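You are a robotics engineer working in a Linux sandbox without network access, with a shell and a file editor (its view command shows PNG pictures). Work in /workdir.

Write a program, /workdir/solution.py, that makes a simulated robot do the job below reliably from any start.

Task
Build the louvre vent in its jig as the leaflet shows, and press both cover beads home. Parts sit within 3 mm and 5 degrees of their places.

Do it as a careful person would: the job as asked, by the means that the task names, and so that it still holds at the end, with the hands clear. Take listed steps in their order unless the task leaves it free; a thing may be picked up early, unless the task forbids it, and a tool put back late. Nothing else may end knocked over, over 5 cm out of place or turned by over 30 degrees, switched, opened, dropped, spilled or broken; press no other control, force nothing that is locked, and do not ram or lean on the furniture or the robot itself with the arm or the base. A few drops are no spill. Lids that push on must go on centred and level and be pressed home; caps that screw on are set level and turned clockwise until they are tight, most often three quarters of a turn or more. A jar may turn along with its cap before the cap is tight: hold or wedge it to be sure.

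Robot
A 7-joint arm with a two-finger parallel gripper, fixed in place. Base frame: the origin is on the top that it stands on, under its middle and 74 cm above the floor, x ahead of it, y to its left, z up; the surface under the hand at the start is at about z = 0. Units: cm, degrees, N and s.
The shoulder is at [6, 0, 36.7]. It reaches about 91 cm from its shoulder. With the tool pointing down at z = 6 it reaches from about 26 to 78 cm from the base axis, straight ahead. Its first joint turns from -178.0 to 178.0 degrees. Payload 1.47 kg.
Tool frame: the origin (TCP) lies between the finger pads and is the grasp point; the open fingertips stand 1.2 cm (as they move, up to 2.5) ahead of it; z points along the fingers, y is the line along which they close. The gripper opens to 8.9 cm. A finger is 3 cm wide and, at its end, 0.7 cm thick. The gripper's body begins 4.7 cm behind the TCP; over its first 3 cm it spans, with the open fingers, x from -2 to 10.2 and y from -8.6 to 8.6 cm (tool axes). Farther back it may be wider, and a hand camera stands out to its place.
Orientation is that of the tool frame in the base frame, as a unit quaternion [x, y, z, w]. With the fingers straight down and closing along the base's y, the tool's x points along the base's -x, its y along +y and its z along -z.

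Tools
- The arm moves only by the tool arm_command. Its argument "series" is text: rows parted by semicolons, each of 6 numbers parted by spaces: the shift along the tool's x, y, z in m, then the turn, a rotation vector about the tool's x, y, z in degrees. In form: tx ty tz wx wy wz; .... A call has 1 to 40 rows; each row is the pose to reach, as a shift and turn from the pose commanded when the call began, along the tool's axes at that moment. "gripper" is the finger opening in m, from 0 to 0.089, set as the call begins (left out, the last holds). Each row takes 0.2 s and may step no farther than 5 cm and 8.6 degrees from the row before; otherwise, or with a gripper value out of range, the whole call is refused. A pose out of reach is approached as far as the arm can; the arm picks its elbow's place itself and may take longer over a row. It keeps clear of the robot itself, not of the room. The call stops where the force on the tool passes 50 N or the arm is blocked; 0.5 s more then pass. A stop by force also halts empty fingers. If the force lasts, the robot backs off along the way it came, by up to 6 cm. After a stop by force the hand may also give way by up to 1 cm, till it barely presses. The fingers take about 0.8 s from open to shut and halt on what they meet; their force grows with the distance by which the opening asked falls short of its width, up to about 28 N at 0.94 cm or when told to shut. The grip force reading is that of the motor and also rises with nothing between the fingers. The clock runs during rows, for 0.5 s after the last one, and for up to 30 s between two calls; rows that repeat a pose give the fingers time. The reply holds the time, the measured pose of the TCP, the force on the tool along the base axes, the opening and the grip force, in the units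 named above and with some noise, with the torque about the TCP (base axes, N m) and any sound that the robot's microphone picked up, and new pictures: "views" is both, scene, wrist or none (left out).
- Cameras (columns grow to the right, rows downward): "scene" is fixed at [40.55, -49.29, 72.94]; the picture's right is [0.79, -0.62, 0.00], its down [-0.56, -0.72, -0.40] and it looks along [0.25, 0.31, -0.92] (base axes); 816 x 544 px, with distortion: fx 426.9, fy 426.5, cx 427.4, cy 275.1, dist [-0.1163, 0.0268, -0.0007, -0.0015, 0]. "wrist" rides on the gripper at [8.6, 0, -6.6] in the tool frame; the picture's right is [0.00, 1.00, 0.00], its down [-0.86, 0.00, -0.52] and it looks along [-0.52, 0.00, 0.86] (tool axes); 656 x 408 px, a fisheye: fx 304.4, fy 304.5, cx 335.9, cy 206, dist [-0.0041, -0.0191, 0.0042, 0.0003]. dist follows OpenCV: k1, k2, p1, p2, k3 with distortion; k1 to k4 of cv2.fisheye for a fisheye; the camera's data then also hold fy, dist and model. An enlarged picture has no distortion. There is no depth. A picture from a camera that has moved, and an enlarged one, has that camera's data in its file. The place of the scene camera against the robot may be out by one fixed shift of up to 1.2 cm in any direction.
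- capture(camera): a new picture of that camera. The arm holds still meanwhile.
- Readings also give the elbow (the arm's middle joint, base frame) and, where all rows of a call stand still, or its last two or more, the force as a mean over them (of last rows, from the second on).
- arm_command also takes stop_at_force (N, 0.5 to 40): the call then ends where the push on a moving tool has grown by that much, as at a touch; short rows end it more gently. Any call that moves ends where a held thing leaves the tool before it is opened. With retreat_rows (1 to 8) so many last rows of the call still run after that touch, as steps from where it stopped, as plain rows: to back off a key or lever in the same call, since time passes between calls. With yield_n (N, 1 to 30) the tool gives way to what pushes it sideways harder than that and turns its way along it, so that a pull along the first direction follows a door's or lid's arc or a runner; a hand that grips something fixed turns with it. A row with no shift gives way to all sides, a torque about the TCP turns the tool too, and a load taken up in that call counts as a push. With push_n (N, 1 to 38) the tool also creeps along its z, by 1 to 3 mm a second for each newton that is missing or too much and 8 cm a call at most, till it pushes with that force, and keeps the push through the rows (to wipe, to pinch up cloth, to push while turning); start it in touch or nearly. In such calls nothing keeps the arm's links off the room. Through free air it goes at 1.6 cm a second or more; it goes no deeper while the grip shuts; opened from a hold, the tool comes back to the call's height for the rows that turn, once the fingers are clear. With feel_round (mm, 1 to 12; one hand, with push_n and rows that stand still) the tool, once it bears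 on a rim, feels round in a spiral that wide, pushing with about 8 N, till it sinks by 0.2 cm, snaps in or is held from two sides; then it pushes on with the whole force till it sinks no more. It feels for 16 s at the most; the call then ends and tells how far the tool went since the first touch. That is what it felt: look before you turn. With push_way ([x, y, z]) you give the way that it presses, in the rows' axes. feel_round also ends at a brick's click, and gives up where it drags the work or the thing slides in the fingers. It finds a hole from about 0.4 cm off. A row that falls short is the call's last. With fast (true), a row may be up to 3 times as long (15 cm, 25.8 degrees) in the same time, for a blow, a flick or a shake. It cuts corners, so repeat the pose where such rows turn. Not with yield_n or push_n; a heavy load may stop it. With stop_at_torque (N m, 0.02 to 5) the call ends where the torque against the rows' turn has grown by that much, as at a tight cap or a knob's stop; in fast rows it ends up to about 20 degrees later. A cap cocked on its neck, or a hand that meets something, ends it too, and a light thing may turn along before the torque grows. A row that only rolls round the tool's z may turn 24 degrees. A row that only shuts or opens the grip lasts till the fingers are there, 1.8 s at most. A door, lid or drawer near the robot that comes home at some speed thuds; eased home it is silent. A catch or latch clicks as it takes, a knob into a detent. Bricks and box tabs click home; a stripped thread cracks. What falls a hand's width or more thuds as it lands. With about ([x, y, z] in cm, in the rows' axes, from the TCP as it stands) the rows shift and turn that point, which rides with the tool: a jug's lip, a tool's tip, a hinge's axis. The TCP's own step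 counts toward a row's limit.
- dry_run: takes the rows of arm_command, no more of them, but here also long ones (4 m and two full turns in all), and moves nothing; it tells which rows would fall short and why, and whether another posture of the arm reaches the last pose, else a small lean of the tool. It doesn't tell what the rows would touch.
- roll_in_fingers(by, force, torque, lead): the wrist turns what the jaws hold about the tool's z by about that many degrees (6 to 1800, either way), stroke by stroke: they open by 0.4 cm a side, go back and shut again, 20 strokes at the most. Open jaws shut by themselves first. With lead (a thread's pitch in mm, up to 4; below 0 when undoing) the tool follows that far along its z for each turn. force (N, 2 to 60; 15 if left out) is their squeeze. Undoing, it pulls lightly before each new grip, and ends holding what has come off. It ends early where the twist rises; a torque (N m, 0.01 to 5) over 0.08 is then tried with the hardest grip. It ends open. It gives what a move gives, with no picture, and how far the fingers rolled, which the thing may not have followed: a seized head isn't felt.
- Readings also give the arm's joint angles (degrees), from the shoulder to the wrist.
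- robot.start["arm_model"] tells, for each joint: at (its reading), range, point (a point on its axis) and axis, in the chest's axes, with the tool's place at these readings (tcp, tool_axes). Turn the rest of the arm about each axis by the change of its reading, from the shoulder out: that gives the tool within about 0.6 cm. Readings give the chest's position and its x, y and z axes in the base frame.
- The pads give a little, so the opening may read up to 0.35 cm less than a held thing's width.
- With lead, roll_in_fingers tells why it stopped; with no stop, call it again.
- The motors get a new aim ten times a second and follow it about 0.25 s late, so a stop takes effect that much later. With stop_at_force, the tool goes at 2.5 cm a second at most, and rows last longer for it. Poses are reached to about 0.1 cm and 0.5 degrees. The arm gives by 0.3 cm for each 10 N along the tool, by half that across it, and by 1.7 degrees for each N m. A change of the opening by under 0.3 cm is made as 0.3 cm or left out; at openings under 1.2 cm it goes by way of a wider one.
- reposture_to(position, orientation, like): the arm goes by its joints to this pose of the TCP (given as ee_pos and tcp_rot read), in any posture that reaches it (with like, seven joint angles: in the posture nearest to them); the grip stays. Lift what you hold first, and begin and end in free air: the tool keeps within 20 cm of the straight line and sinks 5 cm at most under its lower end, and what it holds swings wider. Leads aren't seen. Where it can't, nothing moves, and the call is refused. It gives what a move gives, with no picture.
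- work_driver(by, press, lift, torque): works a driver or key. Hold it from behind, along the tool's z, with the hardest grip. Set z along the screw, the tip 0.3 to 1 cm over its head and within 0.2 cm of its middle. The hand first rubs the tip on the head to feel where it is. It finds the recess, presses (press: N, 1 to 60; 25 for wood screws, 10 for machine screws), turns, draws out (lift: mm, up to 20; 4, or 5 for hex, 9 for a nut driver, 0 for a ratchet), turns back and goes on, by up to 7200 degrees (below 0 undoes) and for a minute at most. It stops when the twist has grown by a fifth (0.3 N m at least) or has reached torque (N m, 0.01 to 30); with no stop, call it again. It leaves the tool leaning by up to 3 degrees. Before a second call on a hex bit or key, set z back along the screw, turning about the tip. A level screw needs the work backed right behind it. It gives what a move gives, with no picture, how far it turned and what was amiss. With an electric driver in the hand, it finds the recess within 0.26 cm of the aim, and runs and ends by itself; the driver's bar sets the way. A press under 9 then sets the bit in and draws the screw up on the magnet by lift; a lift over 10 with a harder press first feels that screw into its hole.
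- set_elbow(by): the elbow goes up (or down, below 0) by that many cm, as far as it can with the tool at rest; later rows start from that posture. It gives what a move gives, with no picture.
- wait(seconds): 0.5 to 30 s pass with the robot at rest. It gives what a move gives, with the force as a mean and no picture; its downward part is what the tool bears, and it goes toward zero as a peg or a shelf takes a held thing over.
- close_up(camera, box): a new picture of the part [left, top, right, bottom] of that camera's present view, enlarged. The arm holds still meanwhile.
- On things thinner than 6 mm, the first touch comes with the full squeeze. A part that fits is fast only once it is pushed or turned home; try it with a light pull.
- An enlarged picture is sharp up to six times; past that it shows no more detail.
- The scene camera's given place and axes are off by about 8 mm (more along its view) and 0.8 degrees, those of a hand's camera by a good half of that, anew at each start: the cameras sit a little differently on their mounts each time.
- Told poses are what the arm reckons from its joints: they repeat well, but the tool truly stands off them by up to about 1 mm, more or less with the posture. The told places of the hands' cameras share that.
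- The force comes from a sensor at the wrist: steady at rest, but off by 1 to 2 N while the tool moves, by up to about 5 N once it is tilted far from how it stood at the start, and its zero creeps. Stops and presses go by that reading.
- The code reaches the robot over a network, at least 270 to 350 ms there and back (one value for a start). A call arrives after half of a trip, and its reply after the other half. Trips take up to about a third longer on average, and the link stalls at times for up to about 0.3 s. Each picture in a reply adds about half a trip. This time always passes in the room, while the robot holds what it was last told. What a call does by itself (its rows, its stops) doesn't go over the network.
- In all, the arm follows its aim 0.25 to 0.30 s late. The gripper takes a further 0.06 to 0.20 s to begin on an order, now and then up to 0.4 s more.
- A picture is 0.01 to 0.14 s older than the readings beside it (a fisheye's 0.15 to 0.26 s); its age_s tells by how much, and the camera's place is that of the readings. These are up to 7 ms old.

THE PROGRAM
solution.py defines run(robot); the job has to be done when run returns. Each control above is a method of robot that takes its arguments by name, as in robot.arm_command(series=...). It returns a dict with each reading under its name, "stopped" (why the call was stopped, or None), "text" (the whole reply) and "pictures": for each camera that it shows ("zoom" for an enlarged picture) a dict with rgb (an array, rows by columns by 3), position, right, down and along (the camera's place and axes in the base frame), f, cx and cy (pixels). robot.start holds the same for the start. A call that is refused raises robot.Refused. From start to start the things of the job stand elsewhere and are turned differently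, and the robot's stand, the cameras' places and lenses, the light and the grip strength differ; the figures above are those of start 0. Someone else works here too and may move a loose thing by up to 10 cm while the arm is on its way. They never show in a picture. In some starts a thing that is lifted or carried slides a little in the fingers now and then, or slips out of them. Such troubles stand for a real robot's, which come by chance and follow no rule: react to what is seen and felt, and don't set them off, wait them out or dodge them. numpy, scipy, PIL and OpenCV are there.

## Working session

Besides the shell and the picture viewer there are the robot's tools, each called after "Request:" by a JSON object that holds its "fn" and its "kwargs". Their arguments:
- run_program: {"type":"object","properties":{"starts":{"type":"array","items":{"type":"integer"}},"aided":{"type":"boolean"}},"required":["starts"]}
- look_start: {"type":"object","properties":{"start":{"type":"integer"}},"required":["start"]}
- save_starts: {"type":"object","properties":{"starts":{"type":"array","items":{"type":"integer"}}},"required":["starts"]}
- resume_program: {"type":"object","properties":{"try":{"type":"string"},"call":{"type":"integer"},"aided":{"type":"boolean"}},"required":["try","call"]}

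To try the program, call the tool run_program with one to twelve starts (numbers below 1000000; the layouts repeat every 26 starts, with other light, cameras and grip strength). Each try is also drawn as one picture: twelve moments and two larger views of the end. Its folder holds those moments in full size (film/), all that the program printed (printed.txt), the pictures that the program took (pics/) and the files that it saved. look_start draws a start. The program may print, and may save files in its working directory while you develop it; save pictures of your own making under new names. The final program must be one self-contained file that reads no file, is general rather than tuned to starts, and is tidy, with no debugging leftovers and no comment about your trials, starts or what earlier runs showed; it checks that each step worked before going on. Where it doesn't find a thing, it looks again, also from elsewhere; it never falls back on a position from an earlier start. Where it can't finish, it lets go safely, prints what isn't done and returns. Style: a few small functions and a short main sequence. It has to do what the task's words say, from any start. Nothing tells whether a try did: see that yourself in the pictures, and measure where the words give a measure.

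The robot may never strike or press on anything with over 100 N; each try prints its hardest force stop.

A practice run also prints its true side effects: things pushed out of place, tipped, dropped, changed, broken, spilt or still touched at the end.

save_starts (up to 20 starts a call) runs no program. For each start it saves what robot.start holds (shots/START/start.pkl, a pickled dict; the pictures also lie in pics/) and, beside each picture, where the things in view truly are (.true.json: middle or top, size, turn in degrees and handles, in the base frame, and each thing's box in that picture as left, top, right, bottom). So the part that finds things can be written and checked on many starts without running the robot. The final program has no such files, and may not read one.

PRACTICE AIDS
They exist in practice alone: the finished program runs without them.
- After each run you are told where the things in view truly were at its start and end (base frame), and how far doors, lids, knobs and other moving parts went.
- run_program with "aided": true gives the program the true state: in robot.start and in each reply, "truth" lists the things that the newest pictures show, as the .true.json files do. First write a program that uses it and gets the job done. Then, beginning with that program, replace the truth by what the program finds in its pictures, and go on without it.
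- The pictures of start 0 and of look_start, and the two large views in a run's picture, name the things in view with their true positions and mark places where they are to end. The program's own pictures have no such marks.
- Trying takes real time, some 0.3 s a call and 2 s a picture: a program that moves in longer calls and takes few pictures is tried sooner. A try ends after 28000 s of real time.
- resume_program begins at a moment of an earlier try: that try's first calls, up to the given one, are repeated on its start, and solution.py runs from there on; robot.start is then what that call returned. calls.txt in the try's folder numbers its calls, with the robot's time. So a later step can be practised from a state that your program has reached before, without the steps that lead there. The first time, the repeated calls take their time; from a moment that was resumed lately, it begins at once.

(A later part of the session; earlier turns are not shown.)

```bash
cd /workdir && cat src/40_scene.py; ls -d */ | head -30; ls | grep -E '^0?3[01]' ; cat dev/t_dbg.py dev/t_more.py dev/t_off.py
```

```text
# ---------------------------------------------------------------- the scene

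ROUGHLY = np.array([1.0, 0.7, 0.25, 2.0, 1.0, 3.0])
ABOUT = np.array([0.3, 0.2, 0.2, 2.0, 0.5, 0.5])
NEARLY = np.array([0.25, 0.25, 0.1, 0.3, 0.3, 0.8])
CLOSELY = np.array([0.08, 0.08, 0.06, 0.15, 0.15, 0.2])
EITHER_WAY = [np.eye(4), turn(z=180)]
PLAIN = {shape.name: shape for shape in (PLAIN_SIDE, END, SLAT, BEAD)}


class Part:
    """A part of the kit. It is "loose" (to be looked for), "parked" (in a known spot) or "built in"."""

    def __init__(self, shape, pose=None, state="loose"):
        self.shape, self.pose, self.name, self.state = shape, pose, shape.name, state
        self.tries = self.dead_ends = 0

    def boxes(self):
        return moved(self.pose, self.shape.boxes)

    def corners(self, pose=None):
        return apply(self.pose if pose is None else pose, self.shape.corners)

    def middle(self):
        return self.corners().mean(0)

    def footprint(self):
        frame = shift(*self.middle()) @ turn(z=heading(self.pose))
        return frame, np.ptp(apply(inv(frame), self.corners()), axis=0)


def joined(parts, frame):
    """The parts as one rigid shape in a frame."""
    shape = Shape("group", None, JIG.size, [], moved(inv(frame), [b for part in parts for b in part.boxes()]))
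    poses = [inv(frame) @ part.pose for part in parts]
    shape.samples = np.vstack([part.shape.samples @ pose[:3, :3].T + np.outer([1, 0, 0, 0], pose[:3, 3])
                               for part, pose in zip(parts, poses)])
    return shape


def face(shape, quarters):
    """The frame of one of a part's four long faces, that face's width and the depth below it."""
    width, depth = np.roll(shape.size[1:], quarters)
    return shift(z=-shape.size[2] / 2) @ turn(x=90 * quarters) @ shift(z=depth / 2), width, depth


def rolled(shape, angle):
    """The turn of a part about the line along its middle."""
    return shift(z=-shape.size[2] / 2) @ turn(x=angle) @ shift(z=shape.size[2] / 2)


def roll_of(pose):
    return np.degrees(np.arctan2(pose[2, 1], pose[2, 2]))


def pegs_seen(views, pose):
    """How much the places of a bead's pegs look like light wood, where they are in sight."""
    total = 0.0
    for view in views:
        tips, top = apply(pose, PEG_TIPS), apply(pose, [(x, 0, -0.5) for x in (-7, -2, 2, 7)])
        shown = ~hidden(view.pose()[:3, 3], tips, view.blockers + moved(pose, BEAD.boxes, 0.15))
        peg, body = (sample(view.image, view.project(points)) for points in (tips, top))
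        wooden = (peg[:, 0] - peg[:, 2] > 0.2) & (peg[:, 1] - np.median(body[:, 1]) > 0.25)
        total += (wooden - 0.5) @ shown
    return total


def recognise(views, backdrops, part, outlines, boxes):
    """A part's shape and pose, sought from its outlines and its last pose, and how sure these are (up to 2)."""
    plain = PLAIN[part.name]
    resting = [pose @ rolled(plain, 45 - (roll_of(pose) + 45) % 90) for pose in outlines[:1]]
    poses, shares = zip(*(fit(views, plain, guess, ABOUT, boxes) for guess in [*outlines, *resting, part.pose]))
    covers = covering(backdrops, plain, np.array([*poses, *outlines]) @ shift(z=-plain.size[2] / 2))
    sureness = shares + covers[:len(poses)] / max(covers.max(), 8)
    pose = poses[sureness.argmax()]
    ways = sorted((pose, pose @ rolled(plain, 180)), key=lambda way: -way[2, 2])
    if part.name == "side":
        fits = [(shape, *fit(views, shape, way @ spin, CLOSELY, boxes))
                for shape in SIDES.values() for way in ways for spin in EITHER_WAY]
        shape, pose, share = max(fits, key=lambda found: found[2] + 0.03 * (found[0] is part.shape)
                                 + 0.01 * found[1][:3, 2] @ part.pose[:3, 2])
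        return shape, pose, sureness.max() - max(0, 0.7 - share) * 5
    return plain, max(ways, key=lambda way: pegs_seen(views, way)) if plain is BEAD else ways[0], sureness.max()


class Scene:
    """What the hand's camera has found out about the bench."""

    def __init__(self, robot, arm):
        self.robot, self.arm = robot, arm
        self.lens = robot.start["pictures"]["wrist"]
        self.mount, self.error = inv(arm.tcp) @ camera_pose(self.lens), np.eye(4)
        self.fixtures, self.card = STAND + [BENCH], []
        self.parts = [Part(shape) for shape in (PLAIN_SIDE, PLAIN_SIDE, END, END, BEAD, BEAD)]
        self.parts += [Part(SLAT, state="parked") for _ in SLOTS]
        self.jig = self.bench = None

    def named(self, name):
        return [part for part in self.parts if part.name == name]

    def boxes(self, *but):
        found = [part for part in self.parts if part.pose is not None and part not in but]
        return self.fixtures + self.card + [b for part in found for b in part.boxes()]

    def on_bench(self, points, margin=0.0):
        return distances(points, moved(self.jig, [OVER_BENCH])) < -margin

    def look(self, points=None):
        """An enlarged picture that takes in the points."""
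        frame, size = [111, 0, 561, 408], np.array(self.lens["rgb"].shape[1::-1])
        if points is not None:
            seen = apply(inv(self.arm.tcp @ self.mount @ self.error), points)
            angles = unit(seen[:, :2] + 1e-9) * np.arctan2(norm(seen[:, :2], axis=1), seen[:, 2])[:, None]
            pixels = np.clip(self.lens["f"] * angles + (self.lens["cx"], self.lens["cy"]), (125, 14), size - (110, 20))
            frame = [int(v) for v in (*pixels.min(0) - 14, *pixels.max(0) + 14)]
        picture = self.robot.close_up(camera="wrist", box=frame)["pictures"]["zoom"]
        picture["position"] = (self.arm.tcp @ self.mount)[:3, 3]
        blockers = moved(self.arm.tcp, hand_boxes(self.arm.opening)) + moved(np.eye(4), [STAND[0], POLE], 0.3)
        return View(picture, self.error, blockers + self.card)

    def view(self, points, distance=17, but=(), unlike=(), bearing=None):
        """Looks at the points from a handy place, about in the given bearing and unlike earlier views."""
        goals, penalties = [], []
        for yaw, pitch, more in product(range(0, 360, 30), (-25, 0, 20, 40), (0, 8)):
            goals.append(shift(*points.mean(0)) @ turn(z=yaw) @ DOWN @ turn(y=pitch) @ shift(z=-distance - more))
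            camera = goals[-1] @ self.mount
            ray = unit(camera[:3, 3] - points.mean(0))
            penalties.append(3 * hidden(camera[:3, 3], points + 0.3 * UP, self.boxes(*but)).mean()
                             + (8 * (1 - ray[2]) if bearing is None else 24 * (1 - ray @ unit(bearing))) + more / 16
                             + sum(max(0, 4 - norm(difference(view.told, camera)[3:]) / 25) for view in unlike))
        for k, posture in self.arm.ranked(goals, penalties):
            if self.arm.room(posture[None], self.boxes()) > 2.5:
                self.arm.travel(goals[k], posture, self.boxes())
                return self.look(points)
        raise Trouble("there is no place to look from")

    def sweep(self, first):
        """Pictures of the whole bench, from a ring around the robot."""
        views = []
        for bearing in range(first, 115, 26):
            goal = shift(*SHOULDER) @ turn(z=bearing) @ shift(42, 0, 41) @ DOWN @ turn(y=20)
            self.arm.travel(goal, next(self.arm.ranked([goal], [0]))[1], self.boxes())
            views.append(self.look())
        return views

    def find_jig(self, views):
        """Finds the jig, and with it all that is fixed to the bench, and the leaflet."""
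        self.bench = bench_tint(views)
        score, jig = Chart(views, self.bench, (30, 8), 60).best("grey", 30, 20.8, 1.2)
        if score < 0.9:
            raise Trouble("the jig is not to be seen")
        jig[2, 3] = 0
        if jig[:2, 1] @ (jig[:2, 3] - SHOULDER) < 0:
            jig = jig @ turn(z=180)
        self.note_jig(fit(views, JIG, jig, [1, 1, 0.2, 0.3, 0.3, 2])[0])
        leaflet, share = fit(views, LEAFLET, self.jig @ shift(-4, 22.7), [5, 1.5, 0.2, 0.3, 0.3, 2.5])
        self.card = moved(leaflet, LEAFLET.boxes, 0.3)
        if share < 0.25:  # its edges are unclear, so a wider strip behind the jig is kept out of
            self.card = moved(self.jig @ shift(-4, 22), [(m, h + [8, 0, 0]) for m, h in LEAFLET.boxes])
        for view in views:
            view.blockers += self.card

    def note_jig(self, jig):
        self.jig = shift(*jig[:2, 3]) @ turn(z=heading(jig))
        self.fixtures = STAND + [BENCH] + moved(self.jig, JIG.boxes + RESTS + RACK + [WALL])
        for slat, slot in zip(self.named("slat"), SLOTS):
            slat.pose = self.jig @ slot @ shift(z=SLAT.size[2])

    def calibrate(self, far):
        """Finds the camera's true place on the hand from pictures of the jig from all round."""
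        corners, near = rectangle(15, 10.4, 1), []
        for _ in range(5):
            near.append(self.view(apply(self.jig, corners * 1.05), 15, unlike=near))
        seen = [apply(inv(view.pose()) @ fit([view], JIG, self.jig, [0.6, 0.6, 0.6, 0.5, 0.5, 1])[0], corners)
                for view in near]

        def misfit(x):
            true = apply(self.jig @ shift(*x[6:8]) @ turn(z=x[8]), corners)
            return np.r_[np.ravel([apply(view.told @ offset(x[:6]), points) - true
                                   for view, points in zip(near, seen)]), 0.2 * x[:6]]

        x = least_squares(misfit, np.zeros(9), loss="soft_l1", f_scale=0.1).x
        self.error[:], jig = offset(x[:6]), self.jig @ shift(*x[6:8]) @ turn(z=x[8])
        for _ in range(2):
            jig, share = fit(near + far, JIG, jig, [0.15, 0.15, 0.01, 0.02, 0.02, 0.4], [], [0.5] * 6)
        if share < 0.4:
            raise Trouble("the jig's edges are not clear in the pictures")
        self.note_jig(jig)

    def survey(self):
        """Finds the jig and all the parts; if that fails, it looks again from other places."""
        for first in (-100, -113, -106):
            try:
                views = self.sweep(first)
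                self.find_jig(views)
                self.find_loose_parts(views)
                self.calibrate(views)
                return self.find_loose_parts(views)
            except Trouble as trouble:
                print(f"Mishap in looking round: {trouble}.")
        raise Trouble("the jig has not been found")

    def find_loose_parts(self, views):
        """Finds roughly where each loose part lies on the bench."""
        chart = Chart(views, self.bench, (30, 8), 85)
        known = [part for part in self.parts if part.state != "loose"]
        for part in [part for part in self.parts if part.state == "loose"]:
            taken = [other.footprint() for other in known if other.shape.tint == part.shape.tint]
            length, width, height = part.shape.size
            top = chart.best(part.shape.tint, length, width, max(height, 1.5), taken)[1]
            part.pose = fit(views, part.shape, top, ROUGHLY)[0]
            known.append(part)

    def backdrops(self, views, part, middle, reach):
        """What the views show of a part that lies on the bench's top within some reach of a point."""
        others = [other for other in self.parts if other is not part]
        backdrops = [Backdrop(view, self.bench, part.shape.tint, self.fixtures, others) for view in views]
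        for backdrop in backdrops:
            near = (norm(backdrop.ends - middle, axis=1) < reach) & (backdrop.ends[:, 2] < 7)
            backdrop.worth[(backdrop.worth > 0) & ~(near & self.on_bench(backdrop.ends))] = 0
        return backdrops

    def locate(self, part):
        """Finds just how a loose part lies. If it is not where it was, it is sought farther and farther round."""
        last = part.middle()
        for attempt, reach in enumerate((25, 25, 150, 0)):
            if self.inspect(part, 17 + attempt, 30 * attempt):
                return
            if reach:
                views = self.sweep(-104) if reach > 25 else self.circle(last, 60 * attempt)
                backdrops = self.backdrops(views, part, last, reach)
                outlines = match_outline(backdrops, PLAIN[part.name], part.pose, self.arm.random)
                part.pose = next(iter(outlines), part.pose)
        raise NoWay("it is not to be found")

    def circle(self, middle, first):
        """Wide pictures of a spot from three sides."""
        outward = turn(z=np.degrees(np.arctan2(middle[1], middle[0])) + first)
        return [self.view(middle + rectangle(16, 16, 0), 28, bearing=apply(outward @ turn(z=angle), [0.7, 0, 1]))
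                for angle in (-120, 0, 120)]

    def inspect(self, part, distance, angle):
        """Looks closely from two sides at where a part is thought to lie; tells whether it is clearly there."""
        middle, standing = part.middle(), abs(part.pose[2, 0]) > 0.8
        facing = turn(z=heading(part.pose @ turn(y=-90 * standing)) + angle)
        views = [self.view(middle + (part.corners() - middle) * 1.15, distance, [part],
                           bearing=apply(facing, [0.9 * standing, lean, 1])) for lean in (-0.5, 0.5)]
        backdrops = self.backdrops(views, part, middle, 20)
        outlines = match_outline(backdrops, PLAIN[part.name], part.pose, self.arm.random)
        shape, pose, sureness = recognise(views, backdrops, part, outlines, self.boxes(part))
        found = Part(shape, pose)
        sunk = -clearance(skin(found.boxes(), 1), self.fixtures)
        if sureness < 1.35 or sunk > 0.6 or norm(found.middle() - middle) > 5:
            return False
        part.shape, part.pose = shape, pose
        return True

    def confirm(self, part):
        """Checks from where the hand stands that a part has not been moved. A slat may have tilted in its slot."""
        views, shape, boxes = [self.look(part.corners())], part.shape, self.boxes(part)
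        fits = [fit(views, shape, part.pose, spread, boxes) for spread in (NEARLY, CLOSELY)]
        if shape is SLAT and fits[0][1] < 0.85:
            slot = shift(*part.middle()[:2], 1.1) @ turn(z=heading(self.jig))
            fits += [fit(views, shape, slot @ turn(y=tilt) @ inv(slot) @ part.pose, 2 * NEARLY, boxes)
                     for tilt in (-10.5, -7, -3.5, 3.5, 7, 10.5)]
        pose, share = max(fits, key=lambda found: found[1])
        if share < 0.55:
            raise Trouble("it is not where it was")
        part.pose = pose
        for spin in EITHER_WAY if part.name == "side" else []:
            if fit(views, shape, pose @ spin @ rolled(shape, 180), CLOSELY, boxes)[1] > share + 0.08:
                raise Trouble("it is the other way up")
__pycache__/
dev/
pics/
runs/
shots/
src/
start0/


# ---- dev only
import pickle, time, traceback, base64, zlib, sys
np.set_printoptions(precision=2, suppress=True, linewidth=170)
FITS,VIEWS,CHECK,LOG=[],[],[],[]
DBG={'on':False}
RESUME=None
def say(*a): LOG.append(' '.join(str(x) for x in a))
_print=print
def print(*a): say('PRINT',*a);_print(*a)
_fit,_refit=fit,refit
def logfit(tag,views,shape,guess,spread,boxes,pose,share):
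    if DBG['on']:
        say(f"  {tag}#{len(FITS)} {shape.name} v{[v.n for v in views]} {share:.2f} d={difference(guess,pose)}")
        FITS.append(dict(views=[v.n for v in views],shape=shape.name,samples=zlib.compress(shape.samples.astype(np.float32).tobytes()) if shape.name=='group' else None,sboxes=shape.boxes,
                         hand=1 if shape is SIDES[1] else -1 if shape is SIDES[-1] else 0,guess=guess,spread=spread,boxes=list(boxes),pose=pose,share=share))
    return pose,share
def fit(views,shape,guess,spread,boxes=(),camera_spread=()): return logfit('fit',views,shape,guess,spread,boxes,*_fit(views,shape,guess,spread,boxes,camera_spread))
def refit(views,shape,guess,spread,bench,boxes=()): return logfit('refit#fit',views,shape,guess,spread,boxes,*_refit(views,shape,guess,spread,bench,boxes))
_recognise=recognise
def recognise(views,backdrops,part,outlines,boxes):
    r=_recognise(views,backdrops,part,outlines,boxes);logfit('recognised',views,r[0],part.pose,ABOUT,boxes,r[1],r[2]);return r
_look=Scene.look
def look(self,*a,**k):
    v=_look(self,*a,**k);v.n=len(VIEWS);v.tcp=self.arm.tcp;v.opening=self.arm.opening
    d=dict(v.__dict__);d['image']=cv2.imencode('.png',np.clip(np.exp(d['image'])-11.5,0,255).astype(np.uint8))[1];VIEWS.append(d);return v
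Scene.look=look
def dump(**more):
    pickle.dump(dict(views=VIEWS,fits=FITS,v8=True,**more),open('log.pkl','wb'));open('log.txt','w').write('\n'.join(LOG)+'\n')
class Counting:
    def __init__(s,robot): s.r,s.n,s.start,s.Refused=robot,0,robot.start,robot.Refused
    def __getattr__(s,name):
        def call(**k):
            try: r=getattr(s.r,name)(**k);s.n+=1
            except s.Refused as e: say('   REFUSED',s.n,name,e,{a:np.round(b,2) for a,b in k.items() if a!='series'},'from',STATE['sc'].arm.joints);raise
            if r.get('stopped'): say('   STOP',s.n,name,r['stopped'],r.get('ft_force'))
            if 'out of reach' in r.get('text',''): say('   SHORT',s.n,r['text'].partition('the arm can:')[2].split('\n')[0],r['joint angles'])
            if 'heard:' in r.get('text',''): say('   HEARD',s.n,r['text'].partition('heard:')[2].strip().split('\n')[0])
            return r
        return call
_note=Arm.note
def note(self,reply):
    _note(self,reply);self.time=reply.get('time_s');self.force=np.array(reply['ft_force'])
Arm.note=note
def trace(cls,name,info=None):
    f=getattr(cls,name)
    def g(self,*a,**k):
        r=f(self,*a,**k);arm=getattr(self,'arm',self)
        say(f' {name} c{arm.robot.n} t{arm.time}',info(self,a,r) if info else '');return r
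    setattr(cls,name,g)
rollof=lambda p:round(np.degrees(np.arctan2(p[2,1],p[2,2])))
trace(Arm,'touch',lambda s,a,r:f'left {r:.2f} {difference(s.tcp,a[0][-1])} F{s.force}')
trace(Arm,'press',lambda s,a,r:f'z {s.tcp[2,3]:.2f} F{s.force}')
trace(Arm,'grip',lambda s,a,r:f'{a[0]:.2f} -> {s.opening}')
trace(Scene,'inspect',lambda s,a,r:f'{r} v{len(VIEWS)-2}')
trace(Scene,'circle')
trace(Scene,'locate',lambda s,a,r:f'{a[0].name} {a[0].middle()} jig {apply(inv(s.jig),a[0].middle()).round(1)} yaw {heading(inv(s.jig)@a[0].pose):.1f} roll {rollof(a[0].pose)} pitch {np.degrees(a[0].pose[2,0]):.1f}')
trace(Fitter,'pick',lambda s,a,r:f'grasp {difference(DOWN if a[0].hold.grasp[0,0]>0 else turn(z=180)@DOWN,a[0].hold.grasp)} to {(inv(s.scene.jig)@a[0].entry[-1])[:3,3]} roll {rollof(a[0].entry[-1])}')
trace(Fitter,'sight',lambda s,a,r:f'seat {difference(a[0].pose,r)}')
trace(Fitter,'measure_held',lambda s,a,r:f'slid {difference(inv(s.plan.hold.grasp),s.held)}')
trace(Fitter,'deviation',lambda s,a,r:r)
for _n in ('drag','release','put_down','let_go','push_on','press_home'): trace(Fitter,_n)
SH={'s1':SIDES[1],'s-1':SIDES[-1],'sp':PLAIN_SIDE,'e':END,'b':BEAD,'l':SLAT}
def checkpoint(arm,sc,label):
    arm.rest()
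    lens={k:(v if k!='rgb' else v.shape) for k,v in sc.lens.items()}
    st=dict(n=arm.robot.n,label=label,kin=dict(arm.kinematics.__dict__),aim=arm.aim,lens=lens,
            scene={k:v for k,v in sc.__dict__.items() if k not in('robot','arm','lens','parts','chart')},
            parts=[{**p.__dict__,'shape':[k for k,v in SH.items() if v is p.shape][0]} for p in sc.parts])
    CHECK.append((st['n'],label,pickle.dumps(st)));say(f'== {label} call {st["n"]} t={arm.time}')
_build_in=Fitter.build_in
def build_in(self,parts,*a):
    DBG['on']=True;name=parts[0].name;k=DBG[name]=DBG.get(name,0)+1
    if k>sum(p.state=='built in' for p in parts): checkpoint(self.arm,self.scene,name);_build_in(self,parts,*a)
Fitter.build_in=build_in
STATE={}
_ainit,_sinit=Arm.__init__,Scene.__init__
def ainit(arm,robot):
    if RESUME is None: return _ainit(arm,robot)
    st=STATE['st']=pickle.loads(zlib.decompress(base64.b64decode(RESUME)));robot.n=st['n']
    arm.robot=robot;arm.kinematics=Kinematics.__new__(Kinematics);arm.kinematics.__dict__.update(st['kin'])
    arm.snaps=0;arm.balked=False;arm.random=np.random.default_rng(0);arm.note(robot.start);arm.aim,arm.load=st['aim'],[]
def sinit(sc,robot,arm):
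    STATE['sc']=sc
    if RESUME is None: return _sinit(sc,robot,arm)
    st=STATE['st'];sc.__dict__.update(st['scene']);sc.robot,sc.arm=robot,arm;sc.lens={**st['lens'],'rgb':np.zeros(st['lens']['rgb'],np.uint8)}
    sc.parts=[];sc.survey=lambda:None
    for d in st['parts']:
        p=Part.__new__(Part);p.__dict__.update(d);p.shape=SH[d['shape']];sc.parts.append(p)
Arm.__init__,Scene.__init__=ainit,sinit
_run=run
def run(robot):
    try: _run(Counting(robot))
    except Exception: print(traceback.format_exc())
    sc=STATE['sc'];say('cam',difference(np.eye(4),sc.error),'t',sc.arm.time);dump(jig=sc.jig,check=CHECK,bench=sc.bench,kin=sc.arm.kinematics.__dict__,card=sc.card)

# ---- dev only
_line=Arm.line
def line(self,goals,*a,**k):
    before=self.tcp;f0=self.force
    r=_line(self,goals,*a,**k)
    if k.get('stop_at_force')==5: say(f'   LINE5 ok={r} went {difference(before,self.tcp)} left {difference(self.tcp,goals[-1])} F0 {f0} F {self.force}')
    return r
Arm.line=line
_swing=Arm.swing
def swing(self,goal,posture):
    j,t=self.joints,self.tcp;_swing(self,goal,posture)
    if posture is j: say(f'   ANCHOR before {difference(t,goal)} after {difference(self.tcp,goal)} joints {self.joints-j} t {self.time}')
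Arm.swing=swing

# ---- dev only: the first two aims are off on purpose
DITHER=np.vstack([[(2.5,2.5,0),(-1,-3,0)],DITHER])
```

```bash
cd /workdir && ls runs | tail -12; R=$(ls -d runs/031*103*); ls $R; grep -n "==" $R/log.txt; awk '/== slat/{c++} c>=2' $R/log.txt | grep -v "fit#" | head -70 | cut -c1-220
```

```text
027_start138
027_start139
028_start132
028_start133
029_start133
030_start131
030_start132
030_start139
031_start103
031_start139
031_start78
031_start99
calls.txt
film
film.png
log.pkl
log.txt
pics
printed.txt
solution.py
1:== side call 50 t=104.7
57:== side call 99 t=196.5
185:== end call 213 t=426.3
223:== end call 253 t=493.2
348:== slat call 388 t=729.8
398:== slat call 429 t=807.4
== slat call 429 t=807.4
 let_go c430 t808.9 
 grip c431 t817.2 2.00 -> 1.99
 touch c435 t827.8 left 0.04 [-0.03 -0.02  0.02 -0.18 -0.2  -0.06] F[ 0.1 -0.4  0. ]
 grip c436 t829.6 0.00 -> 0.59
 pick c437 t832.1 grasp [ 1.   -0.   -1.35  0.   -0.   -0.  ] to [ 5.96 -0.    4.58] roll 40
 measure_held c444 t843.3 slid [-0.01  0.01 -0.   -0.09  0.01 -0.08]
 sight c444 t843.3 seat [ 0.08 -0.04  0.03 -0.    0.07 -0.09]
   LINE5 ok=True went [ 0.03  0.01  0.79 -0.05 -0.52 -0.08] left [ 0.01 -0.01  0.33 -0.09  0.48 -0.15] F0 [-0.2 -0.5 -0.4] F [ 0.1 -2.1  3.3]
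 touch c447 t853.4 left 1.13 [-0.11  0.13  1.12 -0.42  0.49  0.19] F[ 2.3 -8.7 13.8]
   ANCHOR before [ 0.01 -0.01  0.04 -0.03 -0.03 -0.39] after [ 0.02 -0.02  0.01 -0.03 -0.03 -0.39] joints [0. 0. 0. 0. 0. 0. 0.] t 857.8
 measure_held c452 t859.2 slid [ 0.03 -0.   -0.   -0.09 -0.03 -0.05]
 sight c452 t859.2 seat [ 0.03 -0.06 -0.04  0.05 -0.21  0.03]
   LINE5 ok=True went [-0.06  0.01  1.    0.07 -0.24  0.03] left [ 0.07 -0.03  0.08 -0.1   0.06 -0.03] F0 [-0.3 -0.4 -0.3] F [1.8 0.9 1.4]
   STOP 455 arm_command stopped in row 18: the force on the tool changed by as much as was asked; the commanded pose now lies on the row's line, as far along as the tool got [0.0, 0.3, 0.4]
 touch c455 t868.9 left 1.72 [ 0.43 -0.07  1.66 -0.24  0.81  0.63] F[0.  0.3 0.4]
   ANCHOR before [ 0.32 -0.09  0.02 -0.33  1.    0.6 ] after [ 0.04 -0.03  0.04  0.2   0.29 -0.11] joints [ 0.   0.5 -0.3 -0.8 -0.4  1.   0.6] t 873.1
 measure_held c460 t874.4 slid [ 0.04  0.02 -0.15 -0.09 -1.51 -0.04]
 sight c460 t874.4 seat [ 0.01 -0.04 -0.02  0.04 -0.18 -0.  ]
   LINE5 ok=True went [ 0.04 -0.02  1.12 -0.1  -0.04 -0.02] left [ 0.02  0.02 -0.02  0.06 -0.07 -0.04] F0 [-0.2 -0.5 -0.5] F [-0.2 -0.6 -0.5]
   STOP 463 arm_command stopped in row 21: the force on the tool changed by as much as was asked; the commanded pose now lies on the row's line, as far along as the tool got [-1.0, -0.8, 0.9]
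 touch c463 t884.6 left 1.02 [-0.04 -0.08  1.02  0.03  0.48  0.28] F[-1.  -0.8  0.9]
   ANCHOR before [-0.05 -0.01  0.08 -0.01  0.65  0.16] after [-0.03  0.02  0.03  0.17  0.29 -0.08] joints [ 0.1  0.4  0.  -0.5 -0.2  0.5  0.4] t 888.6
 measure_held c468 t890.0 slid [ 0.06  0.01 -0.15 -0.09 -1.55 -0.02]
 sight c468 t890.0 seat [ 0.04 -0.08  0.08  0.05  0.12 -0.05]
   LINE5 ok=True went [ 0.   -0.04  1.01 -0.   -0.    0.  ] left [-0.03  0.    0.04 -0.2  -0.13  0.1 ] F0 [-0.1 -0.5 -0.3] F [-0.2 -0.6 -0.4]
   STOP 471 arm_command stopped in row 21: the force on the tool changed by as much as was asked; the commanded pose now lies on the row's line, as far along as the tool got [-0.5, -0.5, 0.5]
 touch c471 t900.4 left 0.94 [-0.05 -0.06  0.94 -0.04  0.38  0.34] F[-0.5 -0.5  0.5]
 grip c473 t903.4 1.30 -> 1.29
 release c474 t905.5 
PRINT Mishap with a part (slat): it has not stayed in its place.
 touch c478 t910.9 left 0.11 [-0.1  -0.05  0.02 -0.07  0.39  0.3 ] F[ 0.  -0.5 -0.3]
 let_go c478 t910.9 
  recognised#209 slat v[75, 76] 1.77 d=[ -0.54  -0.07   0.72   3.01 -22.35  -0.3 ]
 inspect c485 t922.3 True v75
 locate c485 t922.3 slat [48.5   1.3   4.51] jig [5.9 0.3 4.5] yaw 74.5 roll 45 pitch 16.5
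 grip c486 t929.0 1.30 -> 1.29
   STOP 491 arm_command stopped in row 17: the force on the tool changed by as much as was asked; the commanded pose now lies on the row's line, as far along as the tool got [-0.7, -0.3, 1.1]
 touch c491 t938.8 left 0.26 [-0.04 -0.    0.26  0.08  0.13  0.4 ] F[-0.7 -0.3  1.1]
 grip c492 t940.7 0.00 -> 0.59
 pick c493 t942.9 grasp [ 1.   -0.   -1.35  0.   -0.   -0.  ] to [ 5.96 -0.    4.58] roll 40
   REFUSED 494 reposture_to it found no way there; nothing moved {'position': array([50.52, -2.5 , 13.79]), 'like': array([-15.52,  37.67,   2.55,  98.78,  18.7 ,  79.42, 112.55]), 'orientation': array([-0.36,  0.87,  0.
 measure_held c500 t958.1 slid [-0.06 -0.02 -0.    3.06  0.69 -0.07]
PRINT Mishap with a part (slat): the picture does not show its place clearly.
   STOP 504 reposture_to the held thing left the tool; the commanded pose is now the measured one [-0.5, -0.2, -0.6]
   HEARD 504 thud
 touch c505 t975.6 left 0.06 [ 0.05  0.03  0.    0.08 -0.14 -0.09] F[-0.4 -0.4 -0.3]
 grip c506 t977.5 1.30 -> 1.29
 release c507 t979.4 
 touch c508 t981.8 left 0.04 [-0.   -0.03 -0.03 -0.23  0.04 -0.05] F[-0.3 -0.4 -0.5]
 let_go c508 t981.8 
  recognised#222 slat v[79, 80] 1.27 d=[  1.27  -8.06  -1.65 -17.18  92.49 -68.61]
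 inspect c515 t990.4 False v79
 circle c527 t1009.7 
  recognised#228 slat v[84, 85] 1.27 d=[   5.11    2.7    -1.13 -103.2    19.77   -0.4 ]
 inspect c533 t1018.3 False v84
 circle c544 t1036.7 
  recognised#234 slat v[89, 90] 1.30 d=[  1.6    1.51   1.21 -12.64   1.3   31.03]
 inspect c551 t1047.3 False v89
  recognised#240 slat v[100, 101] 1.07 d=[  -1.8     1.85   -3.26 -170.89   -0.85    1.93]
 inspect c589 t1104.3 False v100
PRINT Mishap with a part (slat): it is not to be found.
 let_go c590 t1107.7 
 grip c591 t1116.9 2.00 -> 1.99
 touch c596 t1127.3 left 0.03 [-0.02  0.02 -0.02  0.26 -0.04  0.04] F[-0.1 -0.5 -0.2]
 grip c597 t1129.1 0.00 -> 0.59
 pick c598 t1131.5 grasp [ 1.   -0.   -1.35  0.   -0.   -0.  ] to [ 5.96 -0.    4.58] roll 40
 measure_held c605 t1142.7 slid [-0.05  0.01  0.13  0.02 -0.46 -0.06]
PRINT Mishap with a part (slat): the picture does not show its place clearly.
 touch c610 t1159.8 left 0.03 [-0.02  0.02  0.   -0.02 -0.26 -0.05] F[ 0.  -0.7 -0.4]
```

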